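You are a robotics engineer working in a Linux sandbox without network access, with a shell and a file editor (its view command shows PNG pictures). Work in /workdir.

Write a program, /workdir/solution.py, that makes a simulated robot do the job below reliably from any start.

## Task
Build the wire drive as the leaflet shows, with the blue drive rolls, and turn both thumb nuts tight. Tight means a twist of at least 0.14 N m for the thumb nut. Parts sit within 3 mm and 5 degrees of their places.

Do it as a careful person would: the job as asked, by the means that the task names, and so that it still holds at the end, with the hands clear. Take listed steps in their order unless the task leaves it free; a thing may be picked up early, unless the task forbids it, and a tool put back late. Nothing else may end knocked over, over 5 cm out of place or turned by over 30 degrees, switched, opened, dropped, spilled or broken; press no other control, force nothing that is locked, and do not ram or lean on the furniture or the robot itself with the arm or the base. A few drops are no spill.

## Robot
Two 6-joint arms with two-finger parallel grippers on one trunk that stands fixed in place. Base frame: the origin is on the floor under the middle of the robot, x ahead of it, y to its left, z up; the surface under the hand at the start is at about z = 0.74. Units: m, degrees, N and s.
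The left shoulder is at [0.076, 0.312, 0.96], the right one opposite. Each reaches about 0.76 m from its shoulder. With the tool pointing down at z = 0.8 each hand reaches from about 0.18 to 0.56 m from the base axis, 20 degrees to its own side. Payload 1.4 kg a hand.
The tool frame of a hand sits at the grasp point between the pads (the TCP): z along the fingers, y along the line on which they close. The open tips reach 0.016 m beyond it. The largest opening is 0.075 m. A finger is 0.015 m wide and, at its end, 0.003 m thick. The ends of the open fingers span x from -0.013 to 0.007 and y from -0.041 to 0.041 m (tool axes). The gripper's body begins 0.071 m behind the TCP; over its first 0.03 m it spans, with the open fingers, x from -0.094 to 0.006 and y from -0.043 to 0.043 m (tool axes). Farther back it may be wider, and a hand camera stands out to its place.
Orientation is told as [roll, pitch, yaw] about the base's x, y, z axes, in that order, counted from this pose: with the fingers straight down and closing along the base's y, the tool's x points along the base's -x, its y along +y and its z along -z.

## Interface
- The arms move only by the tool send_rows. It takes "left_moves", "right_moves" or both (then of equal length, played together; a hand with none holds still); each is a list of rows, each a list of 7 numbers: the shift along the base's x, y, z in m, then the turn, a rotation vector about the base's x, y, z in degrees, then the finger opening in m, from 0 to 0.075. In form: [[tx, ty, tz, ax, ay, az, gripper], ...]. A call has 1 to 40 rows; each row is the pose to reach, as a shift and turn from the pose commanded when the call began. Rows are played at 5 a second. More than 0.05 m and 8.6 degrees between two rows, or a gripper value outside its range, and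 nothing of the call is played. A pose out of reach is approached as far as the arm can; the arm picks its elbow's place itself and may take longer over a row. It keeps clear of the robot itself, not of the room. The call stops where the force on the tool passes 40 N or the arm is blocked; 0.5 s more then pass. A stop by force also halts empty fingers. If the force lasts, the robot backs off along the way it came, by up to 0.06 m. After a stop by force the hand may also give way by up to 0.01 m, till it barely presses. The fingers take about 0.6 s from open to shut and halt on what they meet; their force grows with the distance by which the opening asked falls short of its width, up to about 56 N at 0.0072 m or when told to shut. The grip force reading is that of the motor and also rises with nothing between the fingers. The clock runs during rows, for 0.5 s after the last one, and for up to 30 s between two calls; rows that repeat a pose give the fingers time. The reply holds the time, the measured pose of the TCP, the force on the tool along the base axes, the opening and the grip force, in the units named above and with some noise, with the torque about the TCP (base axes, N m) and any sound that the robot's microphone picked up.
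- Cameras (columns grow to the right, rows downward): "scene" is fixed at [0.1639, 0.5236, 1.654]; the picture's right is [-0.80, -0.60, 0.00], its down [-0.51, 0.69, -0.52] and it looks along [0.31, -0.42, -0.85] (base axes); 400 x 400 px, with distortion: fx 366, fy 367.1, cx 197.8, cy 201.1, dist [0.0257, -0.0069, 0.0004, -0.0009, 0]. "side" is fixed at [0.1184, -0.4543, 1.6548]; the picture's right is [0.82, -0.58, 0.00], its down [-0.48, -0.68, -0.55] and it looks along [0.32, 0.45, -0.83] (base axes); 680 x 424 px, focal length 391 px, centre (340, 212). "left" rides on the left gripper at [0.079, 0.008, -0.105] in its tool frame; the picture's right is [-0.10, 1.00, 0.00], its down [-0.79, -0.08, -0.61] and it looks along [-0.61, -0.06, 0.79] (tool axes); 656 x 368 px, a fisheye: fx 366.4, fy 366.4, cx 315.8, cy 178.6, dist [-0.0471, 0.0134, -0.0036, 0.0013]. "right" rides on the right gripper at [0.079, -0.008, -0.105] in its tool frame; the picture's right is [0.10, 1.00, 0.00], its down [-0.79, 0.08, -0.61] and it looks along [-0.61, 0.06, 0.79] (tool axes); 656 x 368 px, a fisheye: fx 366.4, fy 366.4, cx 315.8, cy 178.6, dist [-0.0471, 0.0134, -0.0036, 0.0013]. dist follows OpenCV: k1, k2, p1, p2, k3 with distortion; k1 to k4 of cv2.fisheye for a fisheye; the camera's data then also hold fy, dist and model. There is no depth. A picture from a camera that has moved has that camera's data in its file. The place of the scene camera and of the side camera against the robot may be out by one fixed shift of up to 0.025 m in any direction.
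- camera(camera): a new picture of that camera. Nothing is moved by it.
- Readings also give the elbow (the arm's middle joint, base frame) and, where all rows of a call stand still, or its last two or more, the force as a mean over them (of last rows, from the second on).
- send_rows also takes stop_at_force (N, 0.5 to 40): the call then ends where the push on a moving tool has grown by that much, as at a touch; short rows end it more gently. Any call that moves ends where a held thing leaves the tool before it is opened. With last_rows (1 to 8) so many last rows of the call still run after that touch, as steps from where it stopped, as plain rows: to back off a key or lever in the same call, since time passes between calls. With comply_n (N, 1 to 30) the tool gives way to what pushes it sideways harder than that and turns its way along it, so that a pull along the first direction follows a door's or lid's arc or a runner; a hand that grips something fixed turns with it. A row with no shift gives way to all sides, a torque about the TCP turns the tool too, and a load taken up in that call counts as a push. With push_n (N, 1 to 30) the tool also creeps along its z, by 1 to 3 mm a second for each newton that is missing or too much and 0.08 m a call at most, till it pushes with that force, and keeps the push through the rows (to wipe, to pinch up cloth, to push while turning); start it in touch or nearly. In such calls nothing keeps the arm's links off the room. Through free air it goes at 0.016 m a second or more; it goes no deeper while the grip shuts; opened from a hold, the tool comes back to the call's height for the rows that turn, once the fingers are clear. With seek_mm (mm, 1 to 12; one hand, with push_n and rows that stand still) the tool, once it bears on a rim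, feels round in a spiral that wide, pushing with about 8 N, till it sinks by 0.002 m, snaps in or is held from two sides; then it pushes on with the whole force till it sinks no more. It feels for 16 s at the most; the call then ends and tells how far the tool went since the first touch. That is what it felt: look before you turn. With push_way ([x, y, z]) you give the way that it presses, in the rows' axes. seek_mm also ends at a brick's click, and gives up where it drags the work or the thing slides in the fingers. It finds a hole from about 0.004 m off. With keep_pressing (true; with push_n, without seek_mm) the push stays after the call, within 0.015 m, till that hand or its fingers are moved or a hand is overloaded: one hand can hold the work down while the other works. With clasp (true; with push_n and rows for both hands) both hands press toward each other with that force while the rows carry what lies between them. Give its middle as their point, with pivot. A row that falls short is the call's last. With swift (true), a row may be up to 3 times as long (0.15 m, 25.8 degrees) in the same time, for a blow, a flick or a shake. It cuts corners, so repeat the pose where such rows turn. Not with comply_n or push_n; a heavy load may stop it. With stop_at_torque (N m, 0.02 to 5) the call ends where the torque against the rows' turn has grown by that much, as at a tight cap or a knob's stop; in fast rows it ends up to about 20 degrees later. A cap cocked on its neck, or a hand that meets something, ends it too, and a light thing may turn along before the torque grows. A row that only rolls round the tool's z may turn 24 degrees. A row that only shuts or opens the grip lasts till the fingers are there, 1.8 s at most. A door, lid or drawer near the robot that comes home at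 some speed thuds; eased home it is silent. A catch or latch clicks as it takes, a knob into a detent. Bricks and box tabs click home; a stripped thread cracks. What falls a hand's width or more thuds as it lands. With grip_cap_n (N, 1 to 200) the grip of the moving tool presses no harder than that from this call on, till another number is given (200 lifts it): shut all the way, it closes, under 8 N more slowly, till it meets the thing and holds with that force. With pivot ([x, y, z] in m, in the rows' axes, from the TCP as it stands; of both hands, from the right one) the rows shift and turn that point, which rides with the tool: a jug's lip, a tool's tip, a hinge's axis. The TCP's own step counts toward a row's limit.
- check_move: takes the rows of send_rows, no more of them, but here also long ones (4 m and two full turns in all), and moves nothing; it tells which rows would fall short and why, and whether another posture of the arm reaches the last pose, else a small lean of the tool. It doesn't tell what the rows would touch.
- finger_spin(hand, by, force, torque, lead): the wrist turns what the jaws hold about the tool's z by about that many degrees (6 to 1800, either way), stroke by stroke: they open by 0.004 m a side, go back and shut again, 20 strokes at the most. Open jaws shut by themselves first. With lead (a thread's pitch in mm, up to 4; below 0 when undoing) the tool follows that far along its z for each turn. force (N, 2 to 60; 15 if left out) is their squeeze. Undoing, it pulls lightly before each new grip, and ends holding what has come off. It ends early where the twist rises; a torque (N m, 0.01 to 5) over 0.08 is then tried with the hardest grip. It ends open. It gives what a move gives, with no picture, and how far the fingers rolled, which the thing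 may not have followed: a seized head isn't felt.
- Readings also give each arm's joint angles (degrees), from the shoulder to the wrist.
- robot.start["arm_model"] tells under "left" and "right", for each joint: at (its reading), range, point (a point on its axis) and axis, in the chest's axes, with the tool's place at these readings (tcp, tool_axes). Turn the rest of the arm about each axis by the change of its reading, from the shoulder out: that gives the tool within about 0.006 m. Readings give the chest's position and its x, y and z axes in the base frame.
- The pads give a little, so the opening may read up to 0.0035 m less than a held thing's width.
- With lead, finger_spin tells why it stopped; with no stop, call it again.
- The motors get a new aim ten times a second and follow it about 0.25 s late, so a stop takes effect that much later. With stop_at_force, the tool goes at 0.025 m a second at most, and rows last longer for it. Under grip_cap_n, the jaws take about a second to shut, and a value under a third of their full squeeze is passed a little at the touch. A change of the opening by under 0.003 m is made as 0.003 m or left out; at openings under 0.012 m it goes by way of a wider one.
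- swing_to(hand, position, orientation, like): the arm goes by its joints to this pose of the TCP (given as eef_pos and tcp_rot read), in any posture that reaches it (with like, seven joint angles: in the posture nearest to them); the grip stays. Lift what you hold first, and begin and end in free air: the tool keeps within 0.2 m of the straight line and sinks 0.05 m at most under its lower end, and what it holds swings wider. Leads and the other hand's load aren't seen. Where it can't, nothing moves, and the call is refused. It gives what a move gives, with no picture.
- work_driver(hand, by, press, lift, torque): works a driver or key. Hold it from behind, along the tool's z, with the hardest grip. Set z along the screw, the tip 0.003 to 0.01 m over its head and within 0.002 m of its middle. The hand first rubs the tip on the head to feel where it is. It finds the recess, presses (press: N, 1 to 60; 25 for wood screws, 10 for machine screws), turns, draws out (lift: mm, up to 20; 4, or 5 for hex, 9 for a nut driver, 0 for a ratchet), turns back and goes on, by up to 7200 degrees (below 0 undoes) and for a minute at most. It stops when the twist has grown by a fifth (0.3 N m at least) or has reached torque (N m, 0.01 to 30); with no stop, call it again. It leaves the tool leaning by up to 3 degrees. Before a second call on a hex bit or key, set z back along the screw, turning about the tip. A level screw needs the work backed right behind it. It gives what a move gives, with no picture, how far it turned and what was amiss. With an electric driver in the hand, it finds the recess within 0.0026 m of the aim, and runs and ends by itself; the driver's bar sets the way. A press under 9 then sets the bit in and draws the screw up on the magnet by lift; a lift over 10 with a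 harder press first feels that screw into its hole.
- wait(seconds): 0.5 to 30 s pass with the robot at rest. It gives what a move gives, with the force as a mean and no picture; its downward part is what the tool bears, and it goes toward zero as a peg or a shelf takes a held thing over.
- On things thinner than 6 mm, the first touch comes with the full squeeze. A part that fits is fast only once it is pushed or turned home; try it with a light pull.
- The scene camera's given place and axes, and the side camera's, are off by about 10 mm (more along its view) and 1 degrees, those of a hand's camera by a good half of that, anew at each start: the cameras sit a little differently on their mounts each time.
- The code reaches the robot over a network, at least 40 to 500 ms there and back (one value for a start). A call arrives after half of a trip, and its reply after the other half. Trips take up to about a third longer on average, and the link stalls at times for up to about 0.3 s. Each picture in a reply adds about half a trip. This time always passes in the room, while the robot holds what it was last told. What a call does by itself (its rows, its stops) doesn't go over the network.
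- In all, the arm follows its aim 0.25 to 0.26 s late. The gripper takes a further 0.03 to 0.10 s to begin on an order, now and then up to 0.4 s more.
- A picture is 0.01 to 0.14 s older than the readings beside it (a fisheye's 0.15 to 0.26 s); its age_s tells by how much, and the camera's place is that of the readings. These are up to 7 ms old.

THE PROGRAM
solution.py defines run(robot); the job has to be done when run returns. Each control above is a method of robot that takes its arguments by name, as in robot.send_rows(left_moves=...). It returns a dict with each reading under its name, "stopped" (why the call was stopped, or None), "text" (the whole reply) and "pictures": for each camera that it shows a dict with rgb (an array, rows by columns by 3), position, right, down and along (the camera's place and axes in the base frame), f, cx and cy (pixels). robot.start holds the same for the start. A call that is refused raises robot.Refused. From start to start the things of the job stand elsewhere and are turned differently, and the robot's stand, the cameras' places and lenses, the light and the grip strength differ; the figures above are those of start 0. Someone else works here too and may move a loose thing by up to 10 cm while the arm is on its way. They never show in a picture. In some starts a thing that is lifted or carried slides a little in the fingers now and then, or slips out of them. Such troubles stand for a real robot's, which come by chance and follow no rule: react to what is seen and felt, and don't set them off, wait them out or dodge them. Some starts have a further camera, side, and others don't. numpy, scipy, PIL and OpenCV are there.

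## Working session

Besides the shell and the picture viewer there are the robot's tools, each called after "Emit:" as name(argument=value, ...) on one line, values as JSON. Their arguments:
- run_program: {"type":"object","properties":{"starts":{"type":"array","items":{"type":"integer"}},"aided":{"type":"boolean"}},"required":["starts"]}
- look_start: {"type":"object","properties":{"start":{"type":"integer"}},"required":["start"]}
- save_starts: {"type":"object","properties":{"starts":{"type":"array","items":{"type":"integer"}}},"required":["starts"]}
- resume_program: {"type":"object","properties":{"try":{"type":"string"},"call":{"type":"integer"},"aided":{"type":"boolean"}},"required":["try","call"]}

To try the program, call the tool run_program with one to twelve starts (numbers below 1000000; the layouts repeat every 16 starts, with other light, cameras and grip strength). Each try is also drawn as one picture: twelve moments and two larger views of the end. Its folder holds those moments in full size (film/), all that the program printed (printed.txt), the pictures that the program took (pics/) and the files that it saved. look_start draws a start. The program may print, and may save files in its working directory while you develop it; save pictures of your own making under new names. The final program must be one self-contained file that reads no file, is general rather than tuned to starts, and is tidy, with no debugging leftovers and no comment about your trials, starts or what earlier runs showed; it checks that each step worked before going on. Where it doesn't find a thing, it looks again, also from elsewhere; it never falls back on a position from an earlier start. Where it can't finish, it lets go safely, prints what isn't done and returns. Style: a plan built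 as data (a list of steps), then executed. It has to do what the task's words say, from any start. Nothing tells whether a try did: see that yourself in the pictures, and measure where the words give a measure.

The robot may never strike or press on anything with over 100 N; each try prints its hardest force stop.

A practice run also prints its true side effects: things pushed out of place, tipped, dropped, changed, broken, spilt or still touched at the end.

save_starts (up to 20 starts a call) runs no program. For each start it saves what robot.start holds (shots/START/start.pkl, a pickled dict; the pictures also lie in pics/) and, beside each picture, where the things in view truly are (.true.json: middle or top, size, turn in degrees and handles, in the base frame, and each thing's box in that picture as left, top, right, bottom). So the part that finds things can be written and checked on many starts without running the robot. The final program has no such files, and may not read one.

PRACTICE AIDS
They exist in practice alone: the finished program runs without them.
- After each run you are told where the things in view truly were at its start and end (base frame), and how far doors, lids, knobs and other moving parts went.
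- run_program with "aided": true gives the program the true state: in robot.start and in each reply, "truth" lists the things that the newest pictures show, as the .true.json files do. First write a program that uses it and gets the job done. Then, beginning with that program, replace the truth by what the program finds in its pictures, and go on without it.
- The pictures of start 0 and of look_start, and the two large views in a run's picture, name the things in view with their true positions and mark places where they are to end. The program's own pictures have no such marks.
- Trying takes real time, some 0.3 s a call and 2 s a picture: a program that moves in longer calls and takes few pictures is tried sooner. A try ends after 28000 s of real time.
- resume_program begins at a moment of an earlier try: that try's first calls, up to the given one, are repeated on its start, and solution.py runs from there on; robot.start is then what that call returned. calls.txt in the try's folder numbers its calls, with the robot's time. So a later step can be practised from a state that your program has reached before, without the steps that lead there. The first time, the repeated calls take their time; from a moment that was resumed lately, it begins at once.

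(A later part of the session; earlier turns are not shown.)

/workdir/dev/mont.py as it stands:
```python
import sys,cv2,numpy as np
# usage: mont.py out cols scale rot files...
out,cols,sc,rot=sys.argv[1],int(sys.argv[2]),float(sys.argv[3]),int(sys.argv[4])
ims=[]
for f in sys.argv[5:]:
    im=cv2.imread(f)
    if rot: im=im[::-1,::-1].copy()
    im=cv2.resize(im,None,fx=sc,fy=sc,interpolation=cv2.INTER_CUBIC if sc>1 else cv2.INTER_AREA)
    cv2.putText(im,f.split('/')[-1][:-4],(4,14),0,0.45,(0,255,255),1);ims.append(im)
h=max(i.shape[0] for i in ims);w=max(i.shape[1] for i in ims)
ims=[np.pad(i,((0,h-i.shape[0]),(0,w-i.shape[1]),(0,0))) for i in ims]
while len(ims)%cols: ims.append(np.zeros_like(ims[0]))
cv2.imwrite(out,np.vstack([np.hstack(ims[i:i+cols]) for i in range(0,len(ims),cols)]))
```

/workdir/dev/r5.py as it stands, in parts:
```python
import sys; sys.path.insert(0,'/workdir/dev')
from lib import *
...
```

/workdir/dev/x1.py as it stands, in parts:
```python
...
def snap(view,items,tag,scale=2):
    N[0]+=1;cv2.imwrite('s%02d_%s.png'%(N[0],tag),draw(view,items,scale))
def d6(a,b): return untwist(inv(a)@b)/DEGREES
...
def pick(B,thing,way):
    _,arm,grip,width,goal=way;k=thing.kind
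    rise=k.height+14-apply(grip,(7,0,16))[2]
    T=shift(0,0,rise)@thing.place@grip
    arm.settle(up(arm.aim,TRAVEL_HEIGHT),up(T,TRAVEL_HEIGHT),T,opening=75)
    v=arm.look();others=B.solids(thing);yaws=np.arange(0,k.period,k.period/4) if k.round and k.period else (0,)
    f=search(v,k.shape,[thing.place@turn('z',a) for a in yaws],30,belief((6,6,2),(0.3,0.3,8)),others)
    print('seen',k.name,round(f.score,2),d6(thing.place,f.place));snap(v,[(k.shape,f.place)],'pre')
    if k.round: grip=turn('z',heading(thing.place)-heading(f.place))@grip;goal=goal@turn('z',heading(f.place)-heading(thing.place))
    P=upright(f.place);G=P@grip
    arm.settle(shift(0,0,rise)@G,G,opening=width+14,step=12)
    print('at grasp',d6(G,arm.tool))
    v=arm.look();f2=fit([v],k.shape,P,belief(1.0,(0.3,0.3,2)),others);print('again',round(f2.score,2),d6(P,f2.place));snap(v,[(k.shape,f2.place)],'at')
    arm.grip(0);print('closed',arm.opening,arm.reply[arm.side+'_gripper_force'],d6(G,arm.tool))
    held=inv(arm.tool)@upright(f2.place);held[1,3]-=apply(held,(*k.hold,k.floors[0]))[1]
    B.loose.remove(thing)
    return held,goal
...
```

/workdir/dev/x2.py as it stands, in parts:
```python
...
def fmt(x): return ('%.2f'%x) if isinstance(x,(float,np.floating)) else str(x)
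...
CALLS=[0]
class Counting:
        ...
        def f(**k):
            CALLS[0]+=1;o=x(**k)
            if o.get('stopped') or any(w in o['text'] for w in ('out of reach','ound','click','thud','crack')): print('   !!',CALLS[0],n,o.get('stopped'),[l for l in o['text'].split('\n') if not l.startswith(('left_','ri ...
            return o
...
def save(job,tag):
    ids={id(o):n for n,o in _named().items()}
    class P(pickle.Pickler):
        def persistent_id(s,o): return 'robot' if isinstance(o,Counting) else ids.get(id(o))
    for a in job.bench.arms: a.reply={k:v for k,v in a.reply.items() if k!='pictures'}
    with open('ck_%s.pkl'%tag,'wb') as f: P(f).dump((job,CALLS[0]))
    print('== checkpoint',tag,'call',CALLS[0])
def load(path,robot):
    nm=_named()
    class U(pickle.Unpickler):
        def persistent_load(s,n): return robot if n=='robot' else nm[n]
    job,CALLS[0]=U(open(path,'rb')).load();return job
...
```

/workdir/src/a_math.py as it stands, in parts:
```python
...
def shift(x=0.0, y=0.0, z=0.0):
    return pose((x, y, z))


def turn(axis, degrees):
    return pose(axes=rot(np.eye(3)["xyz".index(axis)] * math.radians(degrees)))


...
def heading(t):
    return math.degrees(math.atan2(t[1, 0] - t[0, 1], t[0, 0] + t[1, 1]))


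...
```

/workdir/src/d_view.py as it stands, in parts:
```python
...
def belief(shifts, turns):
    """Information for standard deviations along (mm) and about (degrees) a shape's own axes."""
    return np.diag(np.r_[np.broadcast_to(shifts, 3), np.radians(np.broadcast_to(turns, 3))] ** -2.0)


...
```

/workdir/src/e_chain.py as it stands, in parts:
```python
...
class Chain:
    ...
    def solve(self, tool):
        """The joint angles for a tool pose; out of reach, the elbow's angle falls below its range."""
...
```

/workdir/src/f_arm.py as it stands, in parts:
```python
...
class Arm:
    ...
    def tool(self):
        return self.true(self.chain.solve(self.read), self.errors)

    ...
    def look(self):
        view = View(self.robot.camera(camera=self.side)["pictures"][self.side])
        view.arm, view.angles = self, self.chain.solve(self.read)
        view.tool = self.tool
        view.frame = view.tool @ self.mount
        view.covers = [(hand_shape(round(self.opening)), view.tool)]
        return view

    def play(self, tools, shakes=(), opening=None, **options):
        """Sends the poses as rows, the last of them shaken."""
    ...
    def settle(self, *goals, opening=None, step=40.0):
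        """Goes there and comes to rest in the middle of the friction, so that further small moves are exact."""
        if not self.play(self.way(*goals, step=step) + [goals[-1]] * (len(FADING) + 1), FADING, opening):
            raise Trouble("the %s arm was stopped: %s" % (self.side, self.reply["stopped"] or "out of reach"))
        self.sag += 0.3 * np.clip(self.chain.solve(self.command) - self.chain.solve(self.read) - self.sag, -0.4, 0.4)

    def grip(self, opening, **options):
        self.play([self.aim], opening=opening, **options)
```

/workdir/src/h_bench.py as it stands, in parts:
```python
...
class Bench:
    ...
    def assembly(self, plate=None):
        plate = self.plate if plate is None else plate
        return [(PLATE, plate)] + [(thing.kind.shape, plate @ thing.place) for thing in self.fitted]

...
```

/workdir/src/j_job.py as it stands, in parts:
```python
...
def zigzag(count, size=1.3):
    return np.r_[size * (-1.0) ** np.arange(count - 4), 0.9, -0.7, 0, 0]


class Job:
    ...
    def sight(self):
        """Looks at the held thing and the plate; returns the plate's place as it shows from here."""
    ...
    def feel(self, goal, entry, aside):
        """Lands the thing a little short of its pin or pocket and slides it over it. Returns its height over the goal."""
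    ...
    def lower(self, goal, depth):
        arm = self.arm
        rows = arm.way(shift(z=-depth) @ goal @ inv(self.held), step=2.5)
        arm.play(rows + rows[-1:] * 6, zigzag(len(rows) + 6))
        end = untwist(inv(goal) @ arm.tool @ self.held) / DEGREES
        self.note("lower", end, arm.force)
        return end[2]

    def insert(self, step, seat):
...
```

View /workdir/v/a.png

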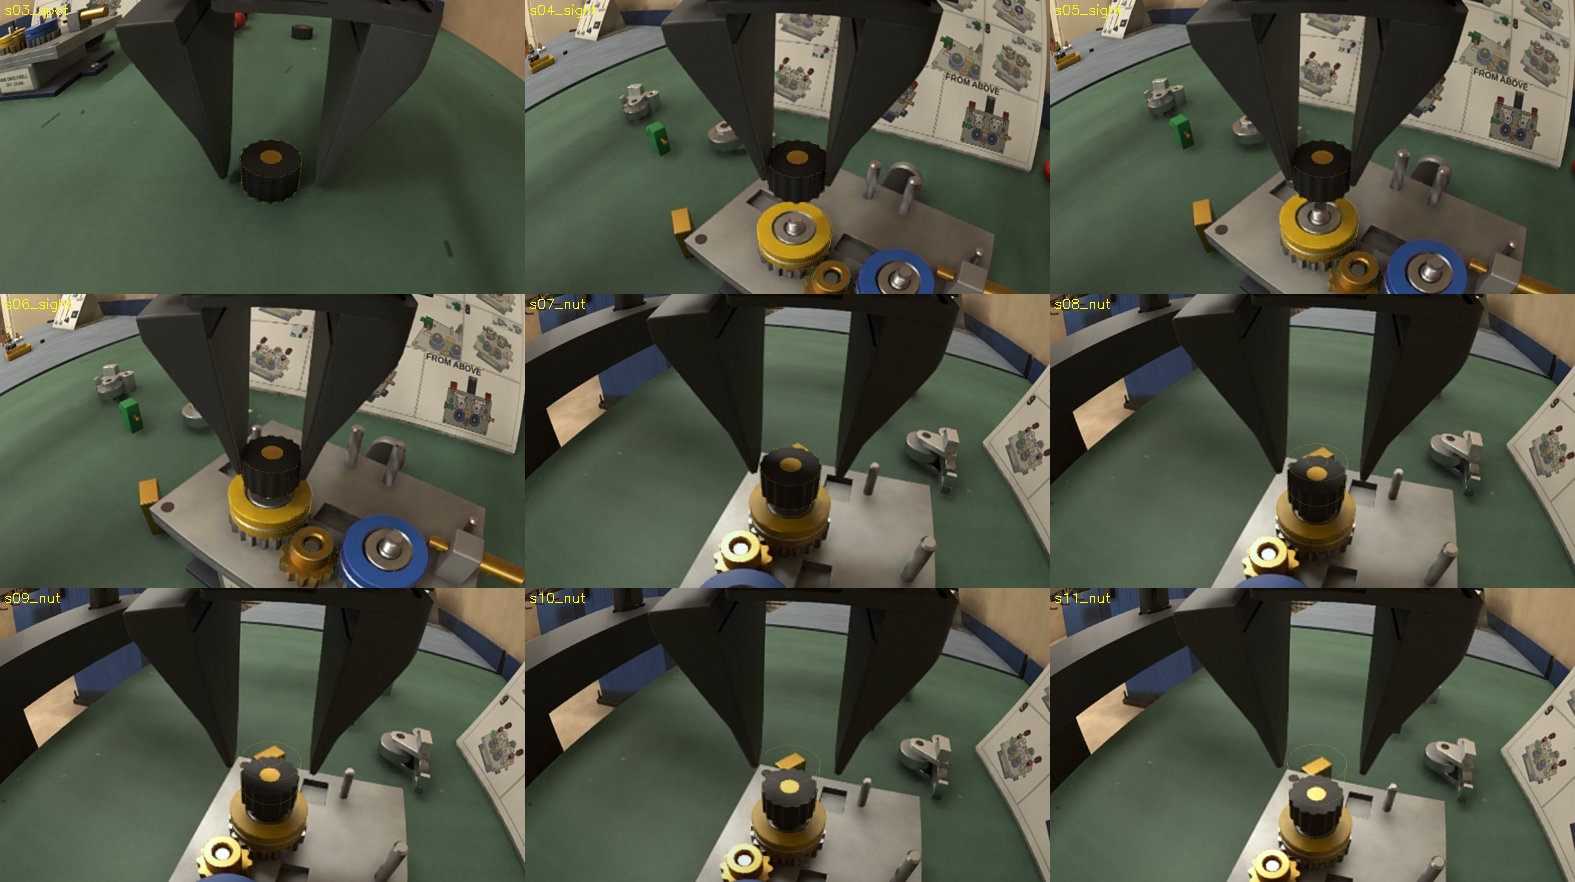

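```bash
cd /workdir; cat > solution.py <<'E'
import sys; sys.path.insert(0,'/workdir/dev')
from x2 import *
@logged
def run(robot):
    robot=Counting(robot)
    J=load('/workdir/runs/019_start4/ck_n.pkl',robot);B=J.bench;st=PLAN[5];arm=J.arm;width=26
    plate=J.sight()
    seat=inv(B.plate)@arm.tool@J.held;seat=st.seat@turn('z',heading(seat))
    G=plate@seat
    arm.settle(shift(z=13)@G@inv(J.held),step=6)
    J.lower(shift(z=8)@G,6);
    def rep(t): print(t,'%.0f'%arm.reply['time_s'],d6(G,arm.tool@J.held),'lag',arm.chain.solve(arm.command)-arm.chain.solve(arm.read),arm.reply[arm.side+'_moment'],fmt(arm.opening),arm.reply[arm.side+'_gripper_force'])
    hi,lo=70,-70
    a=0
    for k in range(22):
        z=3 if k==0 else -4
        n=math.ceil((a-lo)/7.5);arm.play([shift(z=z)@G@turn('z',x)@inv(J.held) for x in np.linspace(a,lo,n+1)[1:]],1.0*(-1.0)**np.arange(n));rep('turned')
        z=-2
        arm.grip(width+8);
        n=math.ceil((hi-lo)/18);arm.play([shift(z=z)@G@turn('z',x)@inv(J.held) for x in np.r_[np.linspace(lo,hi,n+1)[1:],[hi]*5]],(1.8,-1.4,1,0),swift=True);rep('back');a=hi
        if k%2==0:
            v=arm.look();f=max((fit([v],NUT.shape,shift(z=h)@G,belief((1,1,3),(1,1,5)),B.assembly(plate)) for h in (0,3,6)),key=lambda f:f.score);p=fit([v],PLATE,plate,belief(1.5,0.3),B.assembly()[1:]+[(NUT.shape,f.place)]);print('   NUT',k,fmt(f.score),d6(p.place@seat,f.place));snap(v,[(NUT.shape,f.place)],'nut')
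        arm.grip(0,grip_cap_n=15)
    save(J,'m')
E
```

```text
(no output)
```

Emit:
resume_program(try="019_start4", call=130)

```text
start 4: the program ran to its end; ended at 501 s after 99 calls; force stops 2, the hardest at 40 N; side effects: wd spare0 was pushed out of place; wd spare0 is still touched; wd nut1 is still touched; picture: runs/020_start4/film.png
truly, at the start (base frame, m): small gear middle [0.43, 0.12, 0.749], turned -106.0 degrees; large gear middle [0.34, 0.058, 0.75], turned -62.0 degrees; drive roll middle [0.408, -0.238, 0.746], turned -77.0 degrees; left-hand pressure arm middle [0.551, 0.321, 0.761], turned -61.0 degrees; tensioner middle [0.638, -0.255, 0.752], turned -97.0 degrees; large gear middle [0.427, 0.256, 0.75], turned -71.0 degrees; drive roll middle [0.544, -0.402, 0.746], turned -79.0 degrees; right-hand pressure arm middle [0.587, 0.131, 0.761], turned -94.0 degrees; tensioner middle [0.756, -0.253, 0.752], turned -84.0 degrees; middle wire guide middle [0.461, 0.067, 0.757], turned -123.0 degrees; inlet guide middle [0.525, 0.202, 0.757], turned -97.0 degrees; thumb nut middle [0.626, -0.35, 0.747], turned -116.0 degrees; thumb nut middle [0.357, -0.331, 0.747], turned -120.0 degrees; drive roll middle [0.463, -0.315, 0.746], turned -90.0 degrees
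truly, at the end (base frame, m): small gear middle [0.47, -0.05, 0.799], turned -119.0 degrees; large gear middle [0.483, -0.019, 0.8], turned -78.0 degrees; drive roll middle [0.483, -0.08, 0.804], turned -13.0 degrees; left-hand pressure arm middle [0.551, 0.321, 0.761], turned -61.0 degrees; tensioner middle [0.638, -0.255, 0.752], turned -97.0 degrees; large gear middle [0.483, -0.081, 0.8], turned -103.0 degrees; drive roll middle [0.544, -0.402, 0.746], turned -79.0 degrees; right-hand pressure arm middle [0.587, 0.131, 0.761], turned -94.0 degrees; tensioner middle [0.756, -0.253, 0.752], turned -84.0 degrees; middle wire guide middle [0.461, 0.067, 0.757], turned -123.0 degrees; inlet guide middle [0.525, 0.202, 0.757], turned -97.0 degrees; thumb nut middle [0.626, -0.35, 0.747], turned -116.0 degrees; thumb nut middle [0.483, -0.019, 0.818], turned 148.0 degrees; drive roll middle [0.483, -0.019, 0.804], turned 109.0 degrees; drive roll middle [0.538, -0.24, 0.746], turned -90.0 degrees; leaflet middle [0.814, 0.013, 0.873], turned -77.0 degrees
```

```bash
cd /workdir; cat runs/020_start4/out.txt | cut -c1-330; python3 dev/mont.py v/a.png 4 0.3 0 runs/020_start4/s*.png
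```

```text
[131 273s] sight held 0.41 [ 0.03 -0.03  0.02 -0.12 -0.07  0.  ] plate 0.67 [-0.72  0.78  0.1   0.07  0.22  0.16]
[133 280s] lower [-1.6   2.09  0.97  0.7   0.38  0.07] [-0.3  0.   2.6]
turned 283 [ -3.14   2.74  11.57   0.01   1.57 -68.92] lag [-0.22  0.67 -0.5   0.58  0.21  0.62] [0.02, 0.01, 0.04] 24.80 50.0
back 287 [-1.12 -1.18 -1.52 -0.1  -0.19 70.1 ] lag [-0.28 -0.04 -0.24 -0.02 -0.23 -0.21] [0.01, -0.05, 0.03] 33.80 0.1
   NUT 0 0.51 [ 1.21  0.55  1.37 -0.06 -0.69  0.  ]
   !! 139 send_rows stopped in row 16 (right hand): the force on the tool passed its limit at 40 N (the readings are from after the stop); the commanded pose is now the measured one ["right joints allow a turn about the tool's z of: [80.0, -150.0]", 'stops so far: 1, the hardest at 40 N', 'stopped in row 16 (right hand): the for
turned 293 [  0.94   0.65   3.53  -0.14   0.56 -29.37] lag [0. 0. 0. 0. 0. 0.] [-0.03, 0.01, 0.0] 25.40 13.3
back 297 [-0.42  0.9   0.91  0.22  0.01 70.04] lag [-0.01 -0.01  0.24 -0.29 -0.01 -0.01] [0.02, -0.02, -0.02] 34.40 0.0
turned 303 [  1.4   -0.88  -0.62   0.05  -0.37 -69.67] lag [ 0.26  0.75 -0.44 -0.06  0.23  0.75] [0.09, -0.07, 0.05] 24.80 11.9
back 307 [-1.11  1.71  1.72  0.45 -0.22 70.15] lag [-0.11  0.    0.4  -0.25 -0.21  0.02] [-0.06, -0.02, 0.01] 33.80 0.1
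   NUT 2 0.41 [ 1.51  0.43  8.91  0.14 -0.45  0.08]
turned 314 [  1.75  -0.33   0.7    0.07  -0.17 -69.51] lag [ 0.35  1.06 -0.75  0.19  0.3   1.  ] [0.17, -0.1, 0.02] 25.40 13.3
back 319 [-0.99  1.54 -0.29  0.27 -0.13 70.01] lag [-0.08 -0.26  0.45 -0.18 -0.15 -0.1 ] [0.01, -0.01, 0.0] 34.40 0.1
turned 325 [  1.65  -0.27  -0.71  -0.04  -0.15 -69.71] lag [ 0.38  0.9  -0.74  0.27  0.38  0.82] [0.13, -0.04, 0.07] 24.80 11.3
back 329 [-1.12  1.91  2.72  0.36 -0.17 69.98] lag [-0.08 -0.16  0.93 -0.66 -0.19 -0.13] [-0.01, -0.03, -0.02] 33.80 0.0
   NUT 4 0.40 [ 0.81  0.38  7.53  0.23 -0.26  0.09]
turned 336 [  1.8   -0.37   1.28   0.04  -0.36 -69.87] lag [ 0.33  0.68  0.12 -0.59  0.22  0.62] [0.12, -0.15, 0.03] 25.20 12.7
back 340 [-0.59  1.13  0.51  0.27 -0.13 70.11] lag [-0.06 -0.05  0.23 -0.2  -0.13  0.02] [-0.02, -0.04, -0.04] 34.20 0.1
turned 346 [  1.42  -0.7   -0.73  -0.15  -0.15 -69.71] lag [ 0.37  0.93 -0.81  0.27  0.48  0.8 ] [0.12, -0.13, 0.04] 25.20 12.4
back 350 [-0.21  0.66  1.82  0.36 -0.17 70.08] lag [-0.07  0.38 -0.3  -0.01 -0.17 -0.01] [-0.01, 0.02, -0.03] 34.20 0.1
   NUT 6 0.42 [ 1.61  0.46  7.08  0.07 -0.65 -0.08]
turned 357 [  0.42  -1.91   1.16  -0.17  -0.35 -69.67] lag [ 0.18  0.8  -0.13 -0.51  0.41  0.65] [0.05, -0.06, 0.05] 25.00 11.5
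back 361 [-0.89  1.22  0.5   0.18 -0.09 69.94] lag [-0.07 -0.25  0.62 -0.42 -0.12 -0.17] [-0.02, -0.03, -0.03] 34.00 0.1
turned 367 [  1.79  -0.75  -0.55  -0.17  -0.45 -69.79] lag [ 0.37  0.51  0.05 -0.47  0.39  0.72] [0.21, -0.19, 0.03] 25.40 14.5
back 372 [-1.26  1.7   3.32  0.41 -0.08 70.08] lag [-0.07 -0.06  0.88 -0.7  -0.08 -0.03] [-0.05, 0.0, -0.03] 34.20 0.0
   NUT 8 0.42 [ 1.42  0.41  6.02  0.37 -0.56  0.13]
turned 378 [  1.89  -0.46   0.99   0.05  -0.37 -69.57] lag [ 0.33  0.79 -0.16 -0.33  0.24  0.93] [0.14, -0.07, 0.05] 24.80 11.9
back 383 [-1.    1.21  3.31  0.32 -0.27 70.08] lag [-0.15  0.04  0.71 -0.68 -0.27 -0.08] [-0.01, 0.01, -0.02] 33.80 0.0
turned 389 [  1.55  -0.14   2.43   0.29  -0.08 -69.49] lag [ 0.28  1.27 -0.77  0.14  0.13  0.97] [0.08, 0.07, 0.02] 25.20 12.5
back 393 [-0.18  1.2   2.72  0.32 -0.27 69.88] lag [-0.07  0.22  0.23 -0.34 -0.29 -0.21] [0.02, 0.02, -0.01] 34.00 0.0
   NUT 10 0.44 [ 1.44  0.35  5.08  0.27 -0.55  0.1 ]
turned 400 [  1.44  -1.1    1.62   0.18  -0.07 -69.88] lag [ 0.25  1.4  -1.2   0.28  0.2   0.51] [0.13, -0.07, 0.04] 25.00 11.3
back 404 [-0.2   1.04  1.51  0.27 -0.13 70.11] lag [-0.03  0.09  0.2  -0.31 -0.13  0.05] [0.02, -0.01, -0.05] 34.00 0.0
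turned 410 [  1.09  -1.35   0.34  -0.19  -0.55 -69.82] lag [ 0.25  0.38  0.51 -0.92  0.35  0.57] [0.12, -0.05, 0.08] 24.80 10.5
back 415 [-0.85  1.74 -0.8   0.22 -0.23 70.11] lag [-0.09 -0.4   0.61 -0.26 -0.23  0.  ] [-0.03, 0.02, 0.03] 33.80 0.1
   NUT 12 0.46 [ 1.53  0.44  4.15  0.14 -0.48  0.11]
turned 421 [  1.36  -1.18  -2.05  -0.27  -0.34 -69.86] lag [ 0.35  0.61 -0.49  0.01  0.51  0.61] [0.03, -0.1, 0.04] 25.40 8.4
back 426 [-1.24 -0.25  3.01  0.27 -0.13 70.11] lag [-0.21  0.37  0.01 -0.35 -0.15 -0.13] [0.02, 0.02, 0.0] 34.40 0.0
turned 432 [  1.68  -0.42   1.8   -0.02   0.05 -69.65] lag [ 0.39  1.37 -1.08  0.34  0.44  0.88] [-0.04, 0.01, 0.06] 24.80 11.4
back 436 [-0.69  2.19  0.92  0.36 -0.17 69.98] lag [-0.03 -0.22  0.65 -0.33 -0.18 -0.07] [-0.02, 0.01, -0.04] 33.80 0.0
   NUT 14 0.42 [ 1.43  0.49  3.11  0.46 -0.47  0.14]
turned 443 [  1.3   -0.82  -0.54  -0.07  -0.46 -69.7 ] lag [ 0.28  0.48  0.1  -0.45  0.3   0.74] [0.02, 0.0, 0.01] 24.80 12.1
back 447 [ 0.09 -0.39 -0.43 -0.19 -0.14 69.93] lag [-0.1  -0.16  0.24 -0.47 -0.2  -0.21] [0.03, -0.01, 0.01] 33.80 0.0
turned 453 [  1.34  -0.92  -0.93  -0.16  -0.25 -69.64] lag [ 0.34  0.82 -0.64  0.13  0.45  0.84] [0.19, -0.04, 0.09] 25.40 12.2
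back 458 [-0.71 -1.01 -1.83 -0.19 -0.14 70.03] lag [-0.22 -0.17 -0.06 -0.16 -0.2  -0.22] [-0.06, 0.0, 0.0] 34.40 0.2
   NUT 16 0.50 [ 1.65  0.44  2.26  0.23 -0.66  0.06]
turned 464 [  0.82  -1.81  -2.22   0.04  -0.58 -69.03] lag [ 0.13  0.66 -0.63  0.19  0.21  1.28] [0.11, -0.04, 0.18] 25.20 13.4
back 469 [-1.02  1.38  3.01  0.27 -0.13 70.01] lag [-0.09 -0.12  0.93 -0.79 -0.15 -0.11] [-0.01, 0.0, 0.0] 34.00 0.1
   !! 215 send_rows stopped in row 17 (right hand): the held thing left the tool; the commanded pose is now the measured one ["right joints allow a turn about the tool's z of: [60.0, -180.0]", 'stops so far: 1, the hardest at 40 N', 'stopped in row 17 (right hand): the held thing left the tool; the commanded pose is now the meas
turned 474 [  6.83  15.59   5.54   3.05   1.1  -52.55] lag [0. 0. 0. 0. 0. 0.] [-0.02, 0.01, 0.04] 10.40 1.4
back 479 [ 0.53  0.31  1.71  0.13 -0.18 69.84] lag [-0.03  0.31 -0.17 -0.21 -0.21 -0.22] [0.05, -0.02, 0.01] 34.00 0.0
   NUT 18 0.46 [ 1.61  0.42  2.08  0.18 -0.65  0.06]
   !! 220 send_rows stopped in row 16 (right hand): the held thing left the tool; the commanded pose is now the measured one ["right joints allow a turn about the tool's z of: [70.0, -170.0]", 'stops so far: 1, the hardest at 40 N', 'stopped in row 16 (right hand): the held thing left the tool; the commanded pose is now the meas
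turned 486 [  3.56  21.29   6.81   4.12   1.8  -43.5 ] lag [0. 0. 0. 0. 0. 0.] [-0.02, -0.02, 0.0] 0.00 18.9
back 490 [-1.71 -1.38  2.53  0.51 -0.82 70.05] lag [-0.56  1.11 -1.51  0.77 -0.83 -0.47] [-0.02, -0.03, 0.0] 34.00 0.0
   !! 224 send_rows stopped in row 14 (right hand): the held thing left the tool; the commanded pose is now the measured one ["right joints allow a turn about the tool's z of: [80.0, -150.0]", 'stops so far: 1, the hardest at 40 N', 'stopped in row 14 (right hand): the held thing left the tool; the commanded pose is now the meas
turned 495 [  0.2   18.27   5.75   3.28   1.47 -28.87] lag [0. 0. 0. 0. 0. 0.] [-0.01, -0.06, -0.02] 0.40 1.0
   !! 226 send_rows stopped in row 4 (right hand): the force on the tool passed its limit at 40 N (the readings are from after the stop); the commanded pose is now the measured one ["right joints allow a turn about the tool's z of: [80.0, -150.0]", 'stops so far: 2, the hardest at 40 N', 'stopped in row 4 (right hand): the force
back 498 [ -0.07   3.57  -2.94   0.43   0.01 -29.28] lag [0. 0. 0. 0. 0. 0.] [-0.03, -0.03, 0.01] 34.20 0.1
   NUT 20 0.45 [ 0.1  -0.88  1.39 -0.26  0.2   0.12]
Traceback (most recent call last):
  File "/workdir/dev/x1.py", line 59, in run
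    try: f(robot)
         ~^^^^^^^
  File "solution.py", line 17, in run
    n=math.ceil((a-lo)/7.5);arm.play([shift(z=z)@G@turn('z',x)@inv(J.held) for x in np.linspace(a,lo,n+1)[1:]],1.0*(-1.0)**np.arange(n));rep('turned')
                            ~~~~~~~~^^^^^^^^^^^^^^^^^^^^^^^^^^^^^^^^^^^^^^^^^^^^^^^^^^^^^^^^^^^^^^^^^^^^^^^^^^^^^^^^^^^^^^^^^^^^^^^^^^^^
  File "/workdir/src/f_arm.py", line 91, in play
    self.note(self.robot.send_rows(**{self.side + "_moves": rows}, **options))
              ~~~~~~~~~~~~~~~~~~~~^^^^^^^^^^^^^^^^^^^^^^^^^^^^^^^^^^^^^^^^^^^
  File "/workdir/dev/x2.py", line 22, in f
    CALLS[0]+=1;o=x(**k)
                  ~^^^^^
Refused: row 1 steps farther than a row can; nothing moved
```

View /workdir/v/a.png

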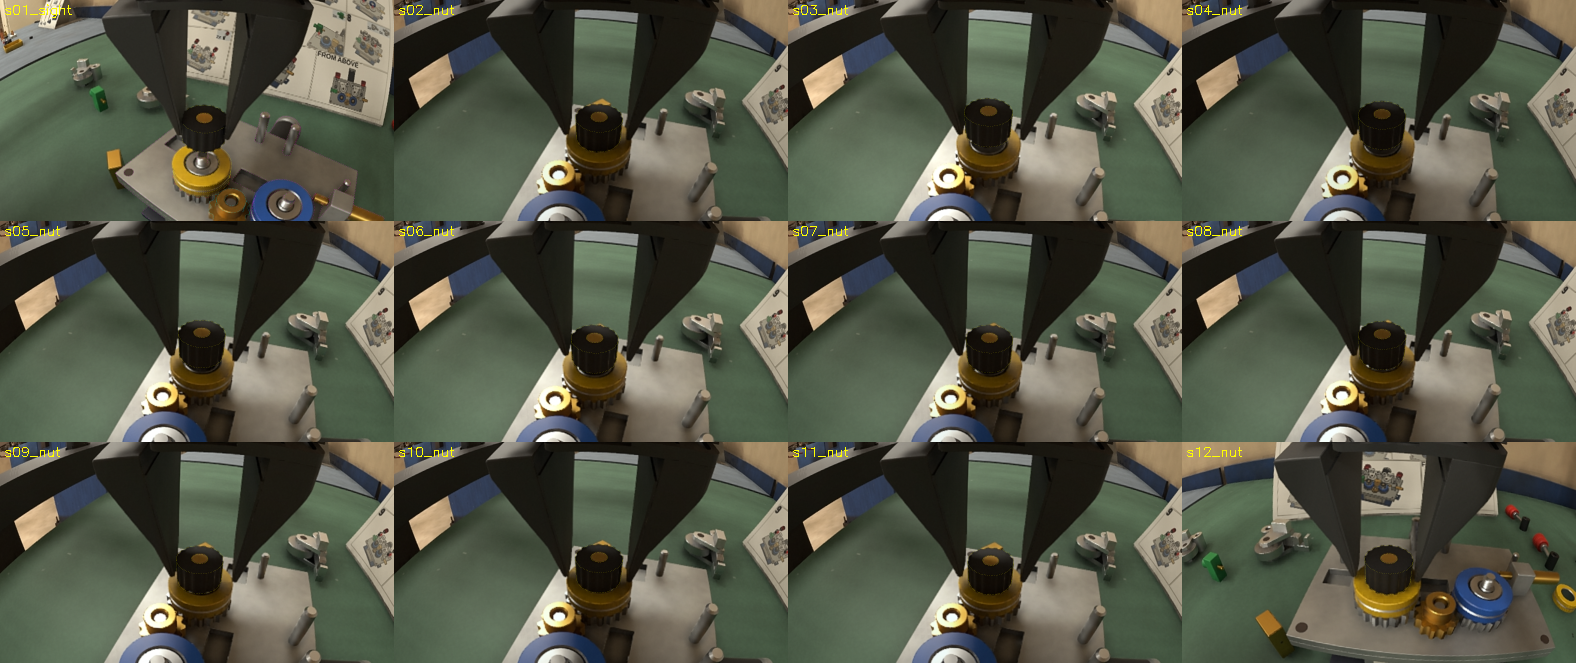

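View /workdir/v/a.png

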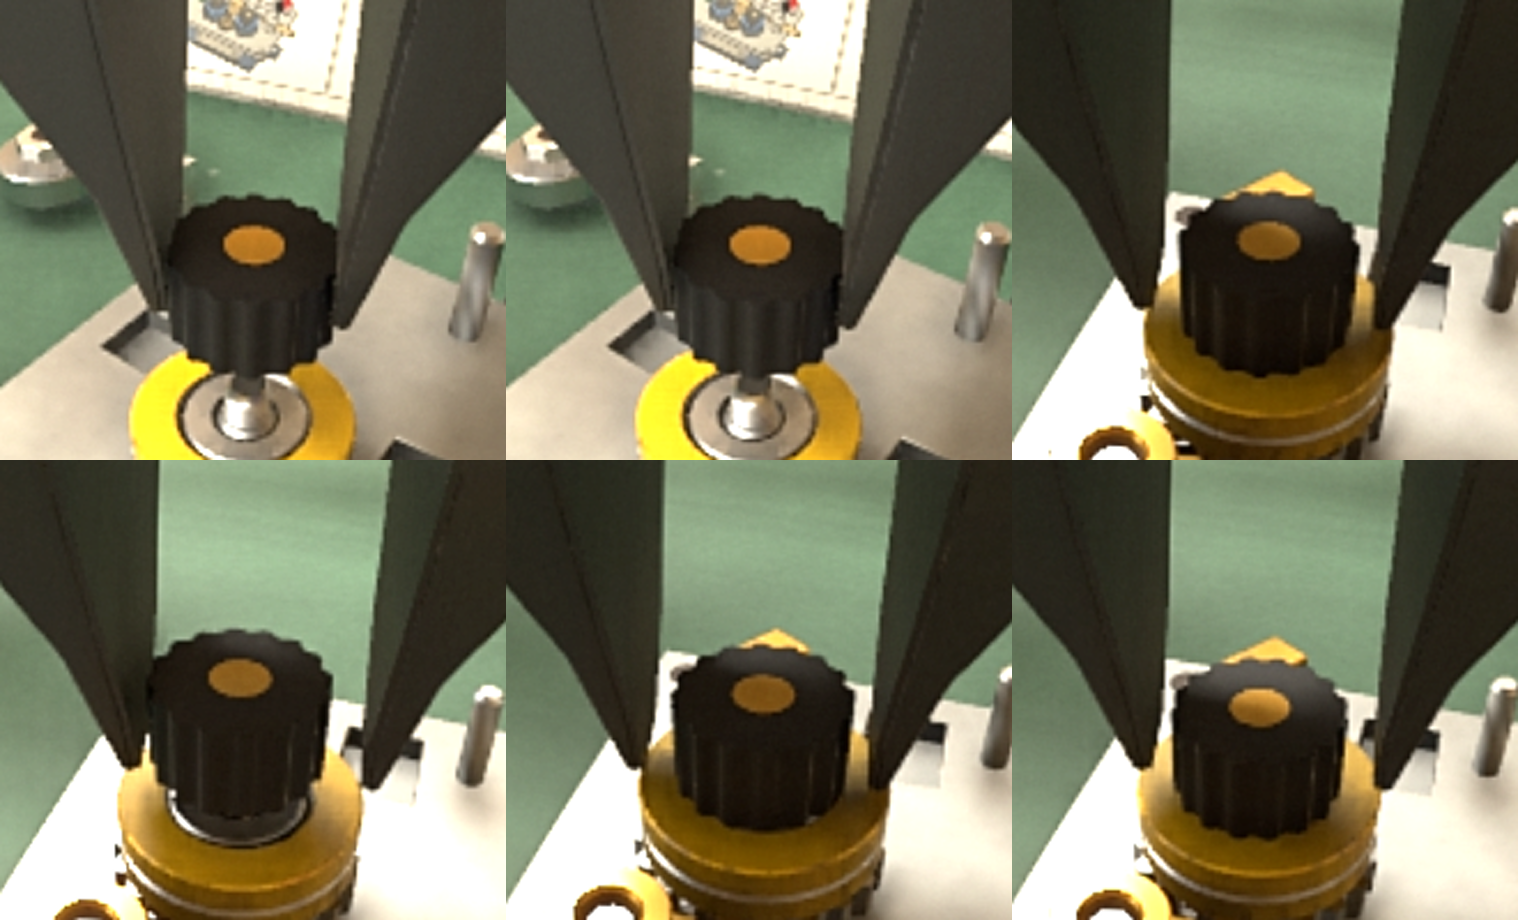

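```bash
cd /workdir; cat > solution.py <<'E'
import sys; sys.path.insert(0,'/workdir/dev')
from x2 import *
@logged
def run(robot):
    robot=Counting(robot)
    J=load('/workdir/runs/019_start4/ck_n.pkl',robot);B=J.bench;st=PLAN[5];arm=J.arm;width=26
    plate=J.sight()
    seat=inv(B.plate)@arm.tool@J.held;seat=st.seat@turn('z',heading(seat))
    G=plate@seat
    def rep(t): print(t,'%.0f'%arm.reply['time_s'],d6(G,arm.tool@J.held),'lag',arm.chain.solve(arm.command)-arm.chain.solve(arm.read),arm.force,arm.reply[arm.side+'_moment'],fmt(arm.opening))
    def at(z,a=0): return shift(z=z)@G@turn('z',a)@inv(J.held)
    for k in range(3):
        J.feel(G,7.8,0);rep('felt')
        arm.settle(at(16),step=3);rep('pulled')
    J.feel(G,7.8,0);rep('felt')
    for a in (-15,-30,-45,-60):
        arm.play([at(-2,a+7.5),at(-2,a)]+[at(-2,a)]*4,zigzag(6));rep('turned %d'%a)
        arm.settle(at(15,a),step=3);rep('pulled')
        arm.settle(at(-2,a),step=3);rep('pushed')
E
```

```text
(no output)
```

Emit:
resume_program(try="019_start4", call=130)

```text
start 4: the program ran to its end; ended at 360 s after 24 calls; force stops 0; side effects: wd spare0 was pushed out of place; wd nut1 is still touched; picture: runs/021_start4/film.png
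truly, at the start (base frame, m): small gear middle [0.43, 0.12, 0.749], turned -106.0 degrees; large gear middle [0.34, 0.058, 0.75], turned -62.0 degrees; drive roll middle [0.408, -0.238, 0.746], turned -77.0 degrees; left-hand pressure arm middle [0.551, 0.321, 0.761], turned -61.0 degrees; tensioner middle [0.638, -0.255, 0.752], turned -97.0 degrees; large gear middle [0.427, 0.256, 0.75], turned -71.0 degrees; drive roll middle [0.544, -0.402, 0.746], turned -79.0 degrees; right-hand pressure arm middle [0.587, 0.131, 0.761], turned -94.0 degrees; tensioner middle [0.756, -0.253, 0.752], turned -84.0 degrees; middle wire guide middle [0.461, 0.067, 0.757], turned -123.0 degrees; inlet guide middle [0.525, 0.202, 0.757], turned -97.0 degrees; thumb nut middle [0.626, -0.35, 0.747], turned -116.0 degrees; thumb nut middle [0.357, -0.331, 0.747], turned -120.0 degrees; drive roll middle [0.463, -0.315, 0.746], turned -90.0 degrees
truly, at the end (base frame, m): small gear middle [0.47, -0.05, 0.799], turned -119.0 degrees; large gear middle [0.483, -0.019, 0.8], turned -89.0 degrees; drive roll middle [0.483, -0.08, 0.804], turned -13.0 degrees; left-hand pressure arm middle [0.551, 0.321, 0.761], turned -61.0 degrees; tensioner middle [0.638, -0.255, 0.752], turned -97.0 degrees; large gear middle [0.483, -0.081, 0.8], turned -103.0 degrees; drive roll middle [0.544, -0.402, 0.746], turned -79.0 degrees; right-hand pressure arm middle [0.587, 0.131, 0.761], turned -94.0 degrees; tensioner middle [0.756, -0.253, 0.752], turned -84.0 degrees; middle wire guide middle [0.461, 0.067, 0.757], turned -123.0 degrees; inlet guide middle [0.525, 0.202, 0.757], turned -97.0 degrees; thumb nut middle [0.626, -0.35, 0.747], turned -116.0 degrees; thumb nut middle [0.483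, -0.019, 0.826], turned -137.0 degrees; drive roll middle [0.483, -0.018, 0.804], turned -59.0 degrees; drive roll middle [0.538, -0.24, 0.746], turned -90.0 degrees; leaflet middle [0.814, 0.013, 0.873], turned -77.0 degrees
```

```bash
cd /workdir; cat runs/021_start4/out.txt | cut -c1-330
```

```text
[131 273s] sight held 0.41 [ 0.03 -0.03  0.03 -0.08 -0.07  0.  ] plate 0.67 [-0.71  0.79  0.09  0.07  0.24  0.17]
[133 282s] feel 0 7.80 [-1.75 -0.15 12.14] [-0.69 -0.05  8.35] [0.1 0.4 3.6]
felt 282 [ 0.39 -0.54  8.35  0.48  0.22  0.16] lag [-0.05  1.35 -0.46 -0.61 -0.05  0.08] [0.1 0.4 3.6] [-0.01, 0.03, 0.0] 24.80
pulled 286 [ 0.16  0.02 16.45 -0.    0.05 -0.01] lag [ 0.01 -0.05 -0.35  0.19  0.04 -0.06] [-0.6 -0.7  0.7] [0.0, 0.01, 0.01] 24.80
[136 295s] feel 0 7.80 [-2.32 -0.51 13.35] [-0.39 -0.69  8.03] [-2.2 -1.6  2.8]
felt 295 [ 0.76  0.06  8.04  0.44  0.09 -0.17] lag [ 0.02  1.14 -0.14 -0.84 -0.21 -0.13] [-2.2 -1.6  2.8] [0.05, -0.07, -0.01] 24.70
pulled 299 [ 0.89 -0.09 17.74 -0.04 -0.08  0.06] lag [ 0.07  0.03 -0.21 -0.15 -0.01  0.11] [-0.6 -0.6 -0.6] [0.02, 0.01, 0.03] 24.70
[139 307s] feel 0 7.80 [-0.44  0.22 13.67] [3.61 0.88 8.73] [-2.4 -0.9  1.4]
felt 307 [-2.72  2.57  8.71  0.95  0.6  -0.01] lag [-0.09  0.89  0.44 -0.47 -0.08 -0.11] [-2.4 -0.9  1.4] [-0.01, 0.02, -0.01] 24.70
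pulled 312 [ 0.14 -0.49 15.04  0.01 -0.16 -0.07] lag [-0.05 -0.15 -0.43  0.24 -0.2  -0.1 ] [1.9 1.2 0.3] [0.02, -0.01, -0.02] 24.70
[142 320s] feel 0 7.80 [-2.77 -0.25 11.6 ] [0.23 0.08 8.14] [-1.4 -1.1  2.4]
felt 320 [-0.22  0.16  8.14  0.43  0.3  -0.11] lag [ 0.01  0.97  0.04 -0.87 -0.07 -0.14] [-1.4 -1.1  2.4] [0.14, 0.12, -0.01] 24.50
turned -15 322 [  0.3    0.14   8.03   0.4    0.26 -14.46] lag [ 0.04  0.93 -0.19 -0.61  0.04  0.54] [-0.9 -0.4  2.2] [-0.07, 0.01, 0.01] 24.50
pulled 326 [  0.53   0.09   9.31  -0.18  -0.17 -15.12] lag [ 0.07 -0.78 -0.55  0.69 -0.1  -0.08] [ 2.2  0.5 -1.2] [-0.02, 0.07, -0.02] 24.50
pushed 330 [  0.43   0.33   8.41   0.31   0.23 -14.96] lag [ 0.09  0.66  0.07 -0.85 -0.07  0.06] [-0.8 -1.2  1.3] [-0.03, 0.1, -0.02] 24.50
turned -30 332 [  0.58   0.13   8.38   0.4    0.27 -29.31] lag [ 0.09  1.01 -0.29 -0.54  0.    0.74] [-0.1 -0.6  1.9] [0.04, 0.13, -0.02] 24.50
pulled 336 [  0.49  -0.06   9.05  -0.21  -0.18 -30.09] lag [ 0.11 -0.79 -0.6   0.71 -0.04 -0.04] [ 1.3  1.3 -1.1] [0.07, 0.07, 0.01] 24.50
pushed 340 [  0.65   0.18   8.54   0.23   0.14 -30.03] lag [ 0.12  0.54  0.31 -1.11 -0.13  0.02] [ 0.1 -0.8  4.4] [0.03, 0.08, -0.04] 24.50
turned -45 342 [  1.08   0.16   8.47   0.35   0.2  -44.46] lag [ 0.15  0.94 -0.15 -0.7  -0.13  0.63] [-1.2 -1.   1.1] [0.14, -0.01, 0.04] 24.30
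pulled 346 [  0.97  -0.23   9.16  -0.22  -0.26 -45.27] lag [ 0.18 -0.73 -0.67  0.64 -0.09 -0.19] [ 0.5 -0.9 -3.9] [-0.04, 0.04, 0.04] 24.30
pushed 350 [  1.12   0.15   8.27   0.36   0.1  -44.59] lag [ 0.15  0.7  -0.08 -0.75 -0.23  0.44] [0.8 0.4 3.2] [0.07, 0.14, -0.02] 24.30
turned -60 352 [  1.55   0.03   8.03   0.31  -0.06 -59.57] lag [ 0.17  0.6   0.33 -1.16 -0.36  0.59] [-1.7  0.2  2.7] [0.18, -0.11, -0.02] 24.30
pulled 356 [  1.04  -0.44   8.93  -0.21  -0.35 -60.25] lag [ 0.22 -0.73 -0.76  0.6  -0.12 -0.11] [-0.5 -0.8 -2.5] [0.13, -0.1, -0.01] 24.30
pushed 360 [  1.16  -0.27   8.22   0.31  -0.16 -59.6 ] lag [ 0.13  0.34  0.52 -1.32 -0.41  0.45] [-1.  -1.   0.6] [-0.01, -0.03, 0.05] 24.30
```

```bash
cd /workdir; cat > solution.py <<'E'
import sys; sys.path.insert(0,'/workdir/dev')
from x2 import *
@logged
def run(robot):
    robot=Counting(robot);t0=time.time()
    J=load('/workdir/runs/019_start4/ck_n.pkl',robot);B=J.bench;st=PLAN[5];arm=J.arm;width=26
    plate=J.sight()
    seat=inv(B.plate)@arm.tool@J.held;seat=st.seat@turn('z',heading(seat))
    G=plate@seat
    def rep(t): print(t,CALLS[0],'%.0f'%arm.reply['time_s'],'real %.0f'%(time.time()-t0),d6(G,arm.tool@J.held),'lag',arm.chain.solve(arm.command)-arm.chain.solve(arm.read),arm.reply[arm.side+'_moment'],fmt(arm.opening),arm.reply[arm.side+'_gripper_force'])
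    def at(z,a=0): return shift(z=z)@G@turn('z',a)@inv(J.held)
    J.feel(G,7.8,0)
    arm.play([at(-2,a) for a in np.linspace(-5,-40,8)]+[at(-2,-40)]*2,zigzag(10));rep('turned')
    arm.play([at(z,-40) for z in (3,8,12,16,16,16,16,16)],zigzag(8));rep('pulled')
    arm.play([at(z,-40) for z in (12,8,6)]);a=-40;hi,lo=75,-75;tot=40
    for k in range(22):
        n=math.ceil((hi-a)/18);arm.play([arm.aim]+[at(-2,x) for x in np.r_[np.linspace(a,hi,n+1)[1:],[hi]*4]],(1.8,-1.4,1,0),opening=width+9,swift=True);rep('back')
        n=math.ceil((hi-lo)/7.5);ok=arm.play([arm.aim]+[at(-3,x) for x in np.linspace(hi,lo,n+1)[1:]],opening=0,grip_cap_n=20,stop_at_torque=0.15)
        a=d6(G,arm.tool@J.held)[5];tot+=hi-a;rep('turned %.0f'%tot)
        if not ok and tot>1900: break
    n=math.ceil((40-a)/18);arm.play([arm.aim]+[at(-2,x) for x in np.r_[np.linspace(a,40,max(n,3)+1)[1:],[40]*4]],(1.8,-1.4,1,0),opening=width+9,swift=True);rep('back')
    save(J,'t')
    arm.grip(0,grip_cap_n=200);rep('shut')
    for a in range(38,-50,-2):
        if not arm.play([at(-2,a)]): break
        rep('t %d'%a)
    arm.grip(width+9)
E
```

```text
(no output)
```

Emit:
resume_program(try="019_start4", call=130)

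```text
start 4: the program ran to its end; ended at 471 s after 83 calls; force stops 0; side effects: wd spare0 was pushed out of place; picture: runs/022_start4/film.png
truly, at the start (base frame, m): small gear middle [0.43, 0.12, 0.749], turned -106.0 degrees; large gear middle [0.34, 0.058, 0.75], turned -62.0 degrees; drive roll middle [0.408, -0.238, 0.746], turned -77.0 degrees; left-hand pressure arm middle [0.551, 0.321, 0.761], turned -61.0 degrees; tensioner middle [0.638, -0.255, 0.752], turned -97.0 degrees; large gear middle [0.427, 0.256, 0.75], turned -71.0 degrees; drive roll middle [0.544, -0.402, 0.746], turned -79.0 degrees; right-hand pressure arm middle [0.587, 0.131, 0.761], turned -94.0 degrees; tensioner middle [0.756, -0.253, 0.752], turned -84.0 degrees; middle wire guide middle [0.461, 0.067, 0.757], turned -123.0 degrees; inlet guide middle [0.525, 0.202, 0.757], turned -97.0 degrees; thumb nut middle [0.626, -0.35, 0.747], turned -116.0 degrees; thumb nut middle [0.357, -0.331, 0.747], turned -120.0 degrees; drive roll middle [0.463, -0.315, 0.746], turned -90.0 degrees
truly, at the end (base frame, m): small gear middle [0.47, -0.05, 0.799], turned -119.0 degrees; large gear middle [0.483, -0.019, 0.8], turned -83.0 degrees; drive roll middle [0.483, -0.08, 0.804], turned -13.0 degrees; left-hand pressure arm middle [0.551, 0.321, 0.761], turned -61.0 degrees; tensioner middle [0.638, -0.255, 0.752], turned -97.0 degrees; large gear middle [0.483, -0.081, 0.8], turned -103.0 degrees; drive roll middle [0.544, -0.402, 0.746], turned -79.0 degrees; right-hand pressure arm middle [0.587, 0.131, 0.761], turned -94.0 degrees; tensioner middle [0.756, -0.253, 0.752], turned -84.0 degrees; middle wire guide middle [0.461, 0.067, 0.757],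 turned -123.0 degrees; inlet guide middle [0.525, 0.202, 0.757], turned -97.0 degrees; thumb nut middle [0.626, -0.35, 0.747], turned -116.0 degrees; thumb nut middle [0.483, -0.019, 0.818], turned -89.0 degrees; drive roll middle [0.483, -0.019, 0.804], turned 79.0 degrees; drive roll middle [0.538, -0.24, 0.746], turned -90.0 degrees; leaflet middle [0.814, 0.013, 0.873], turned -77.0 degrees
```

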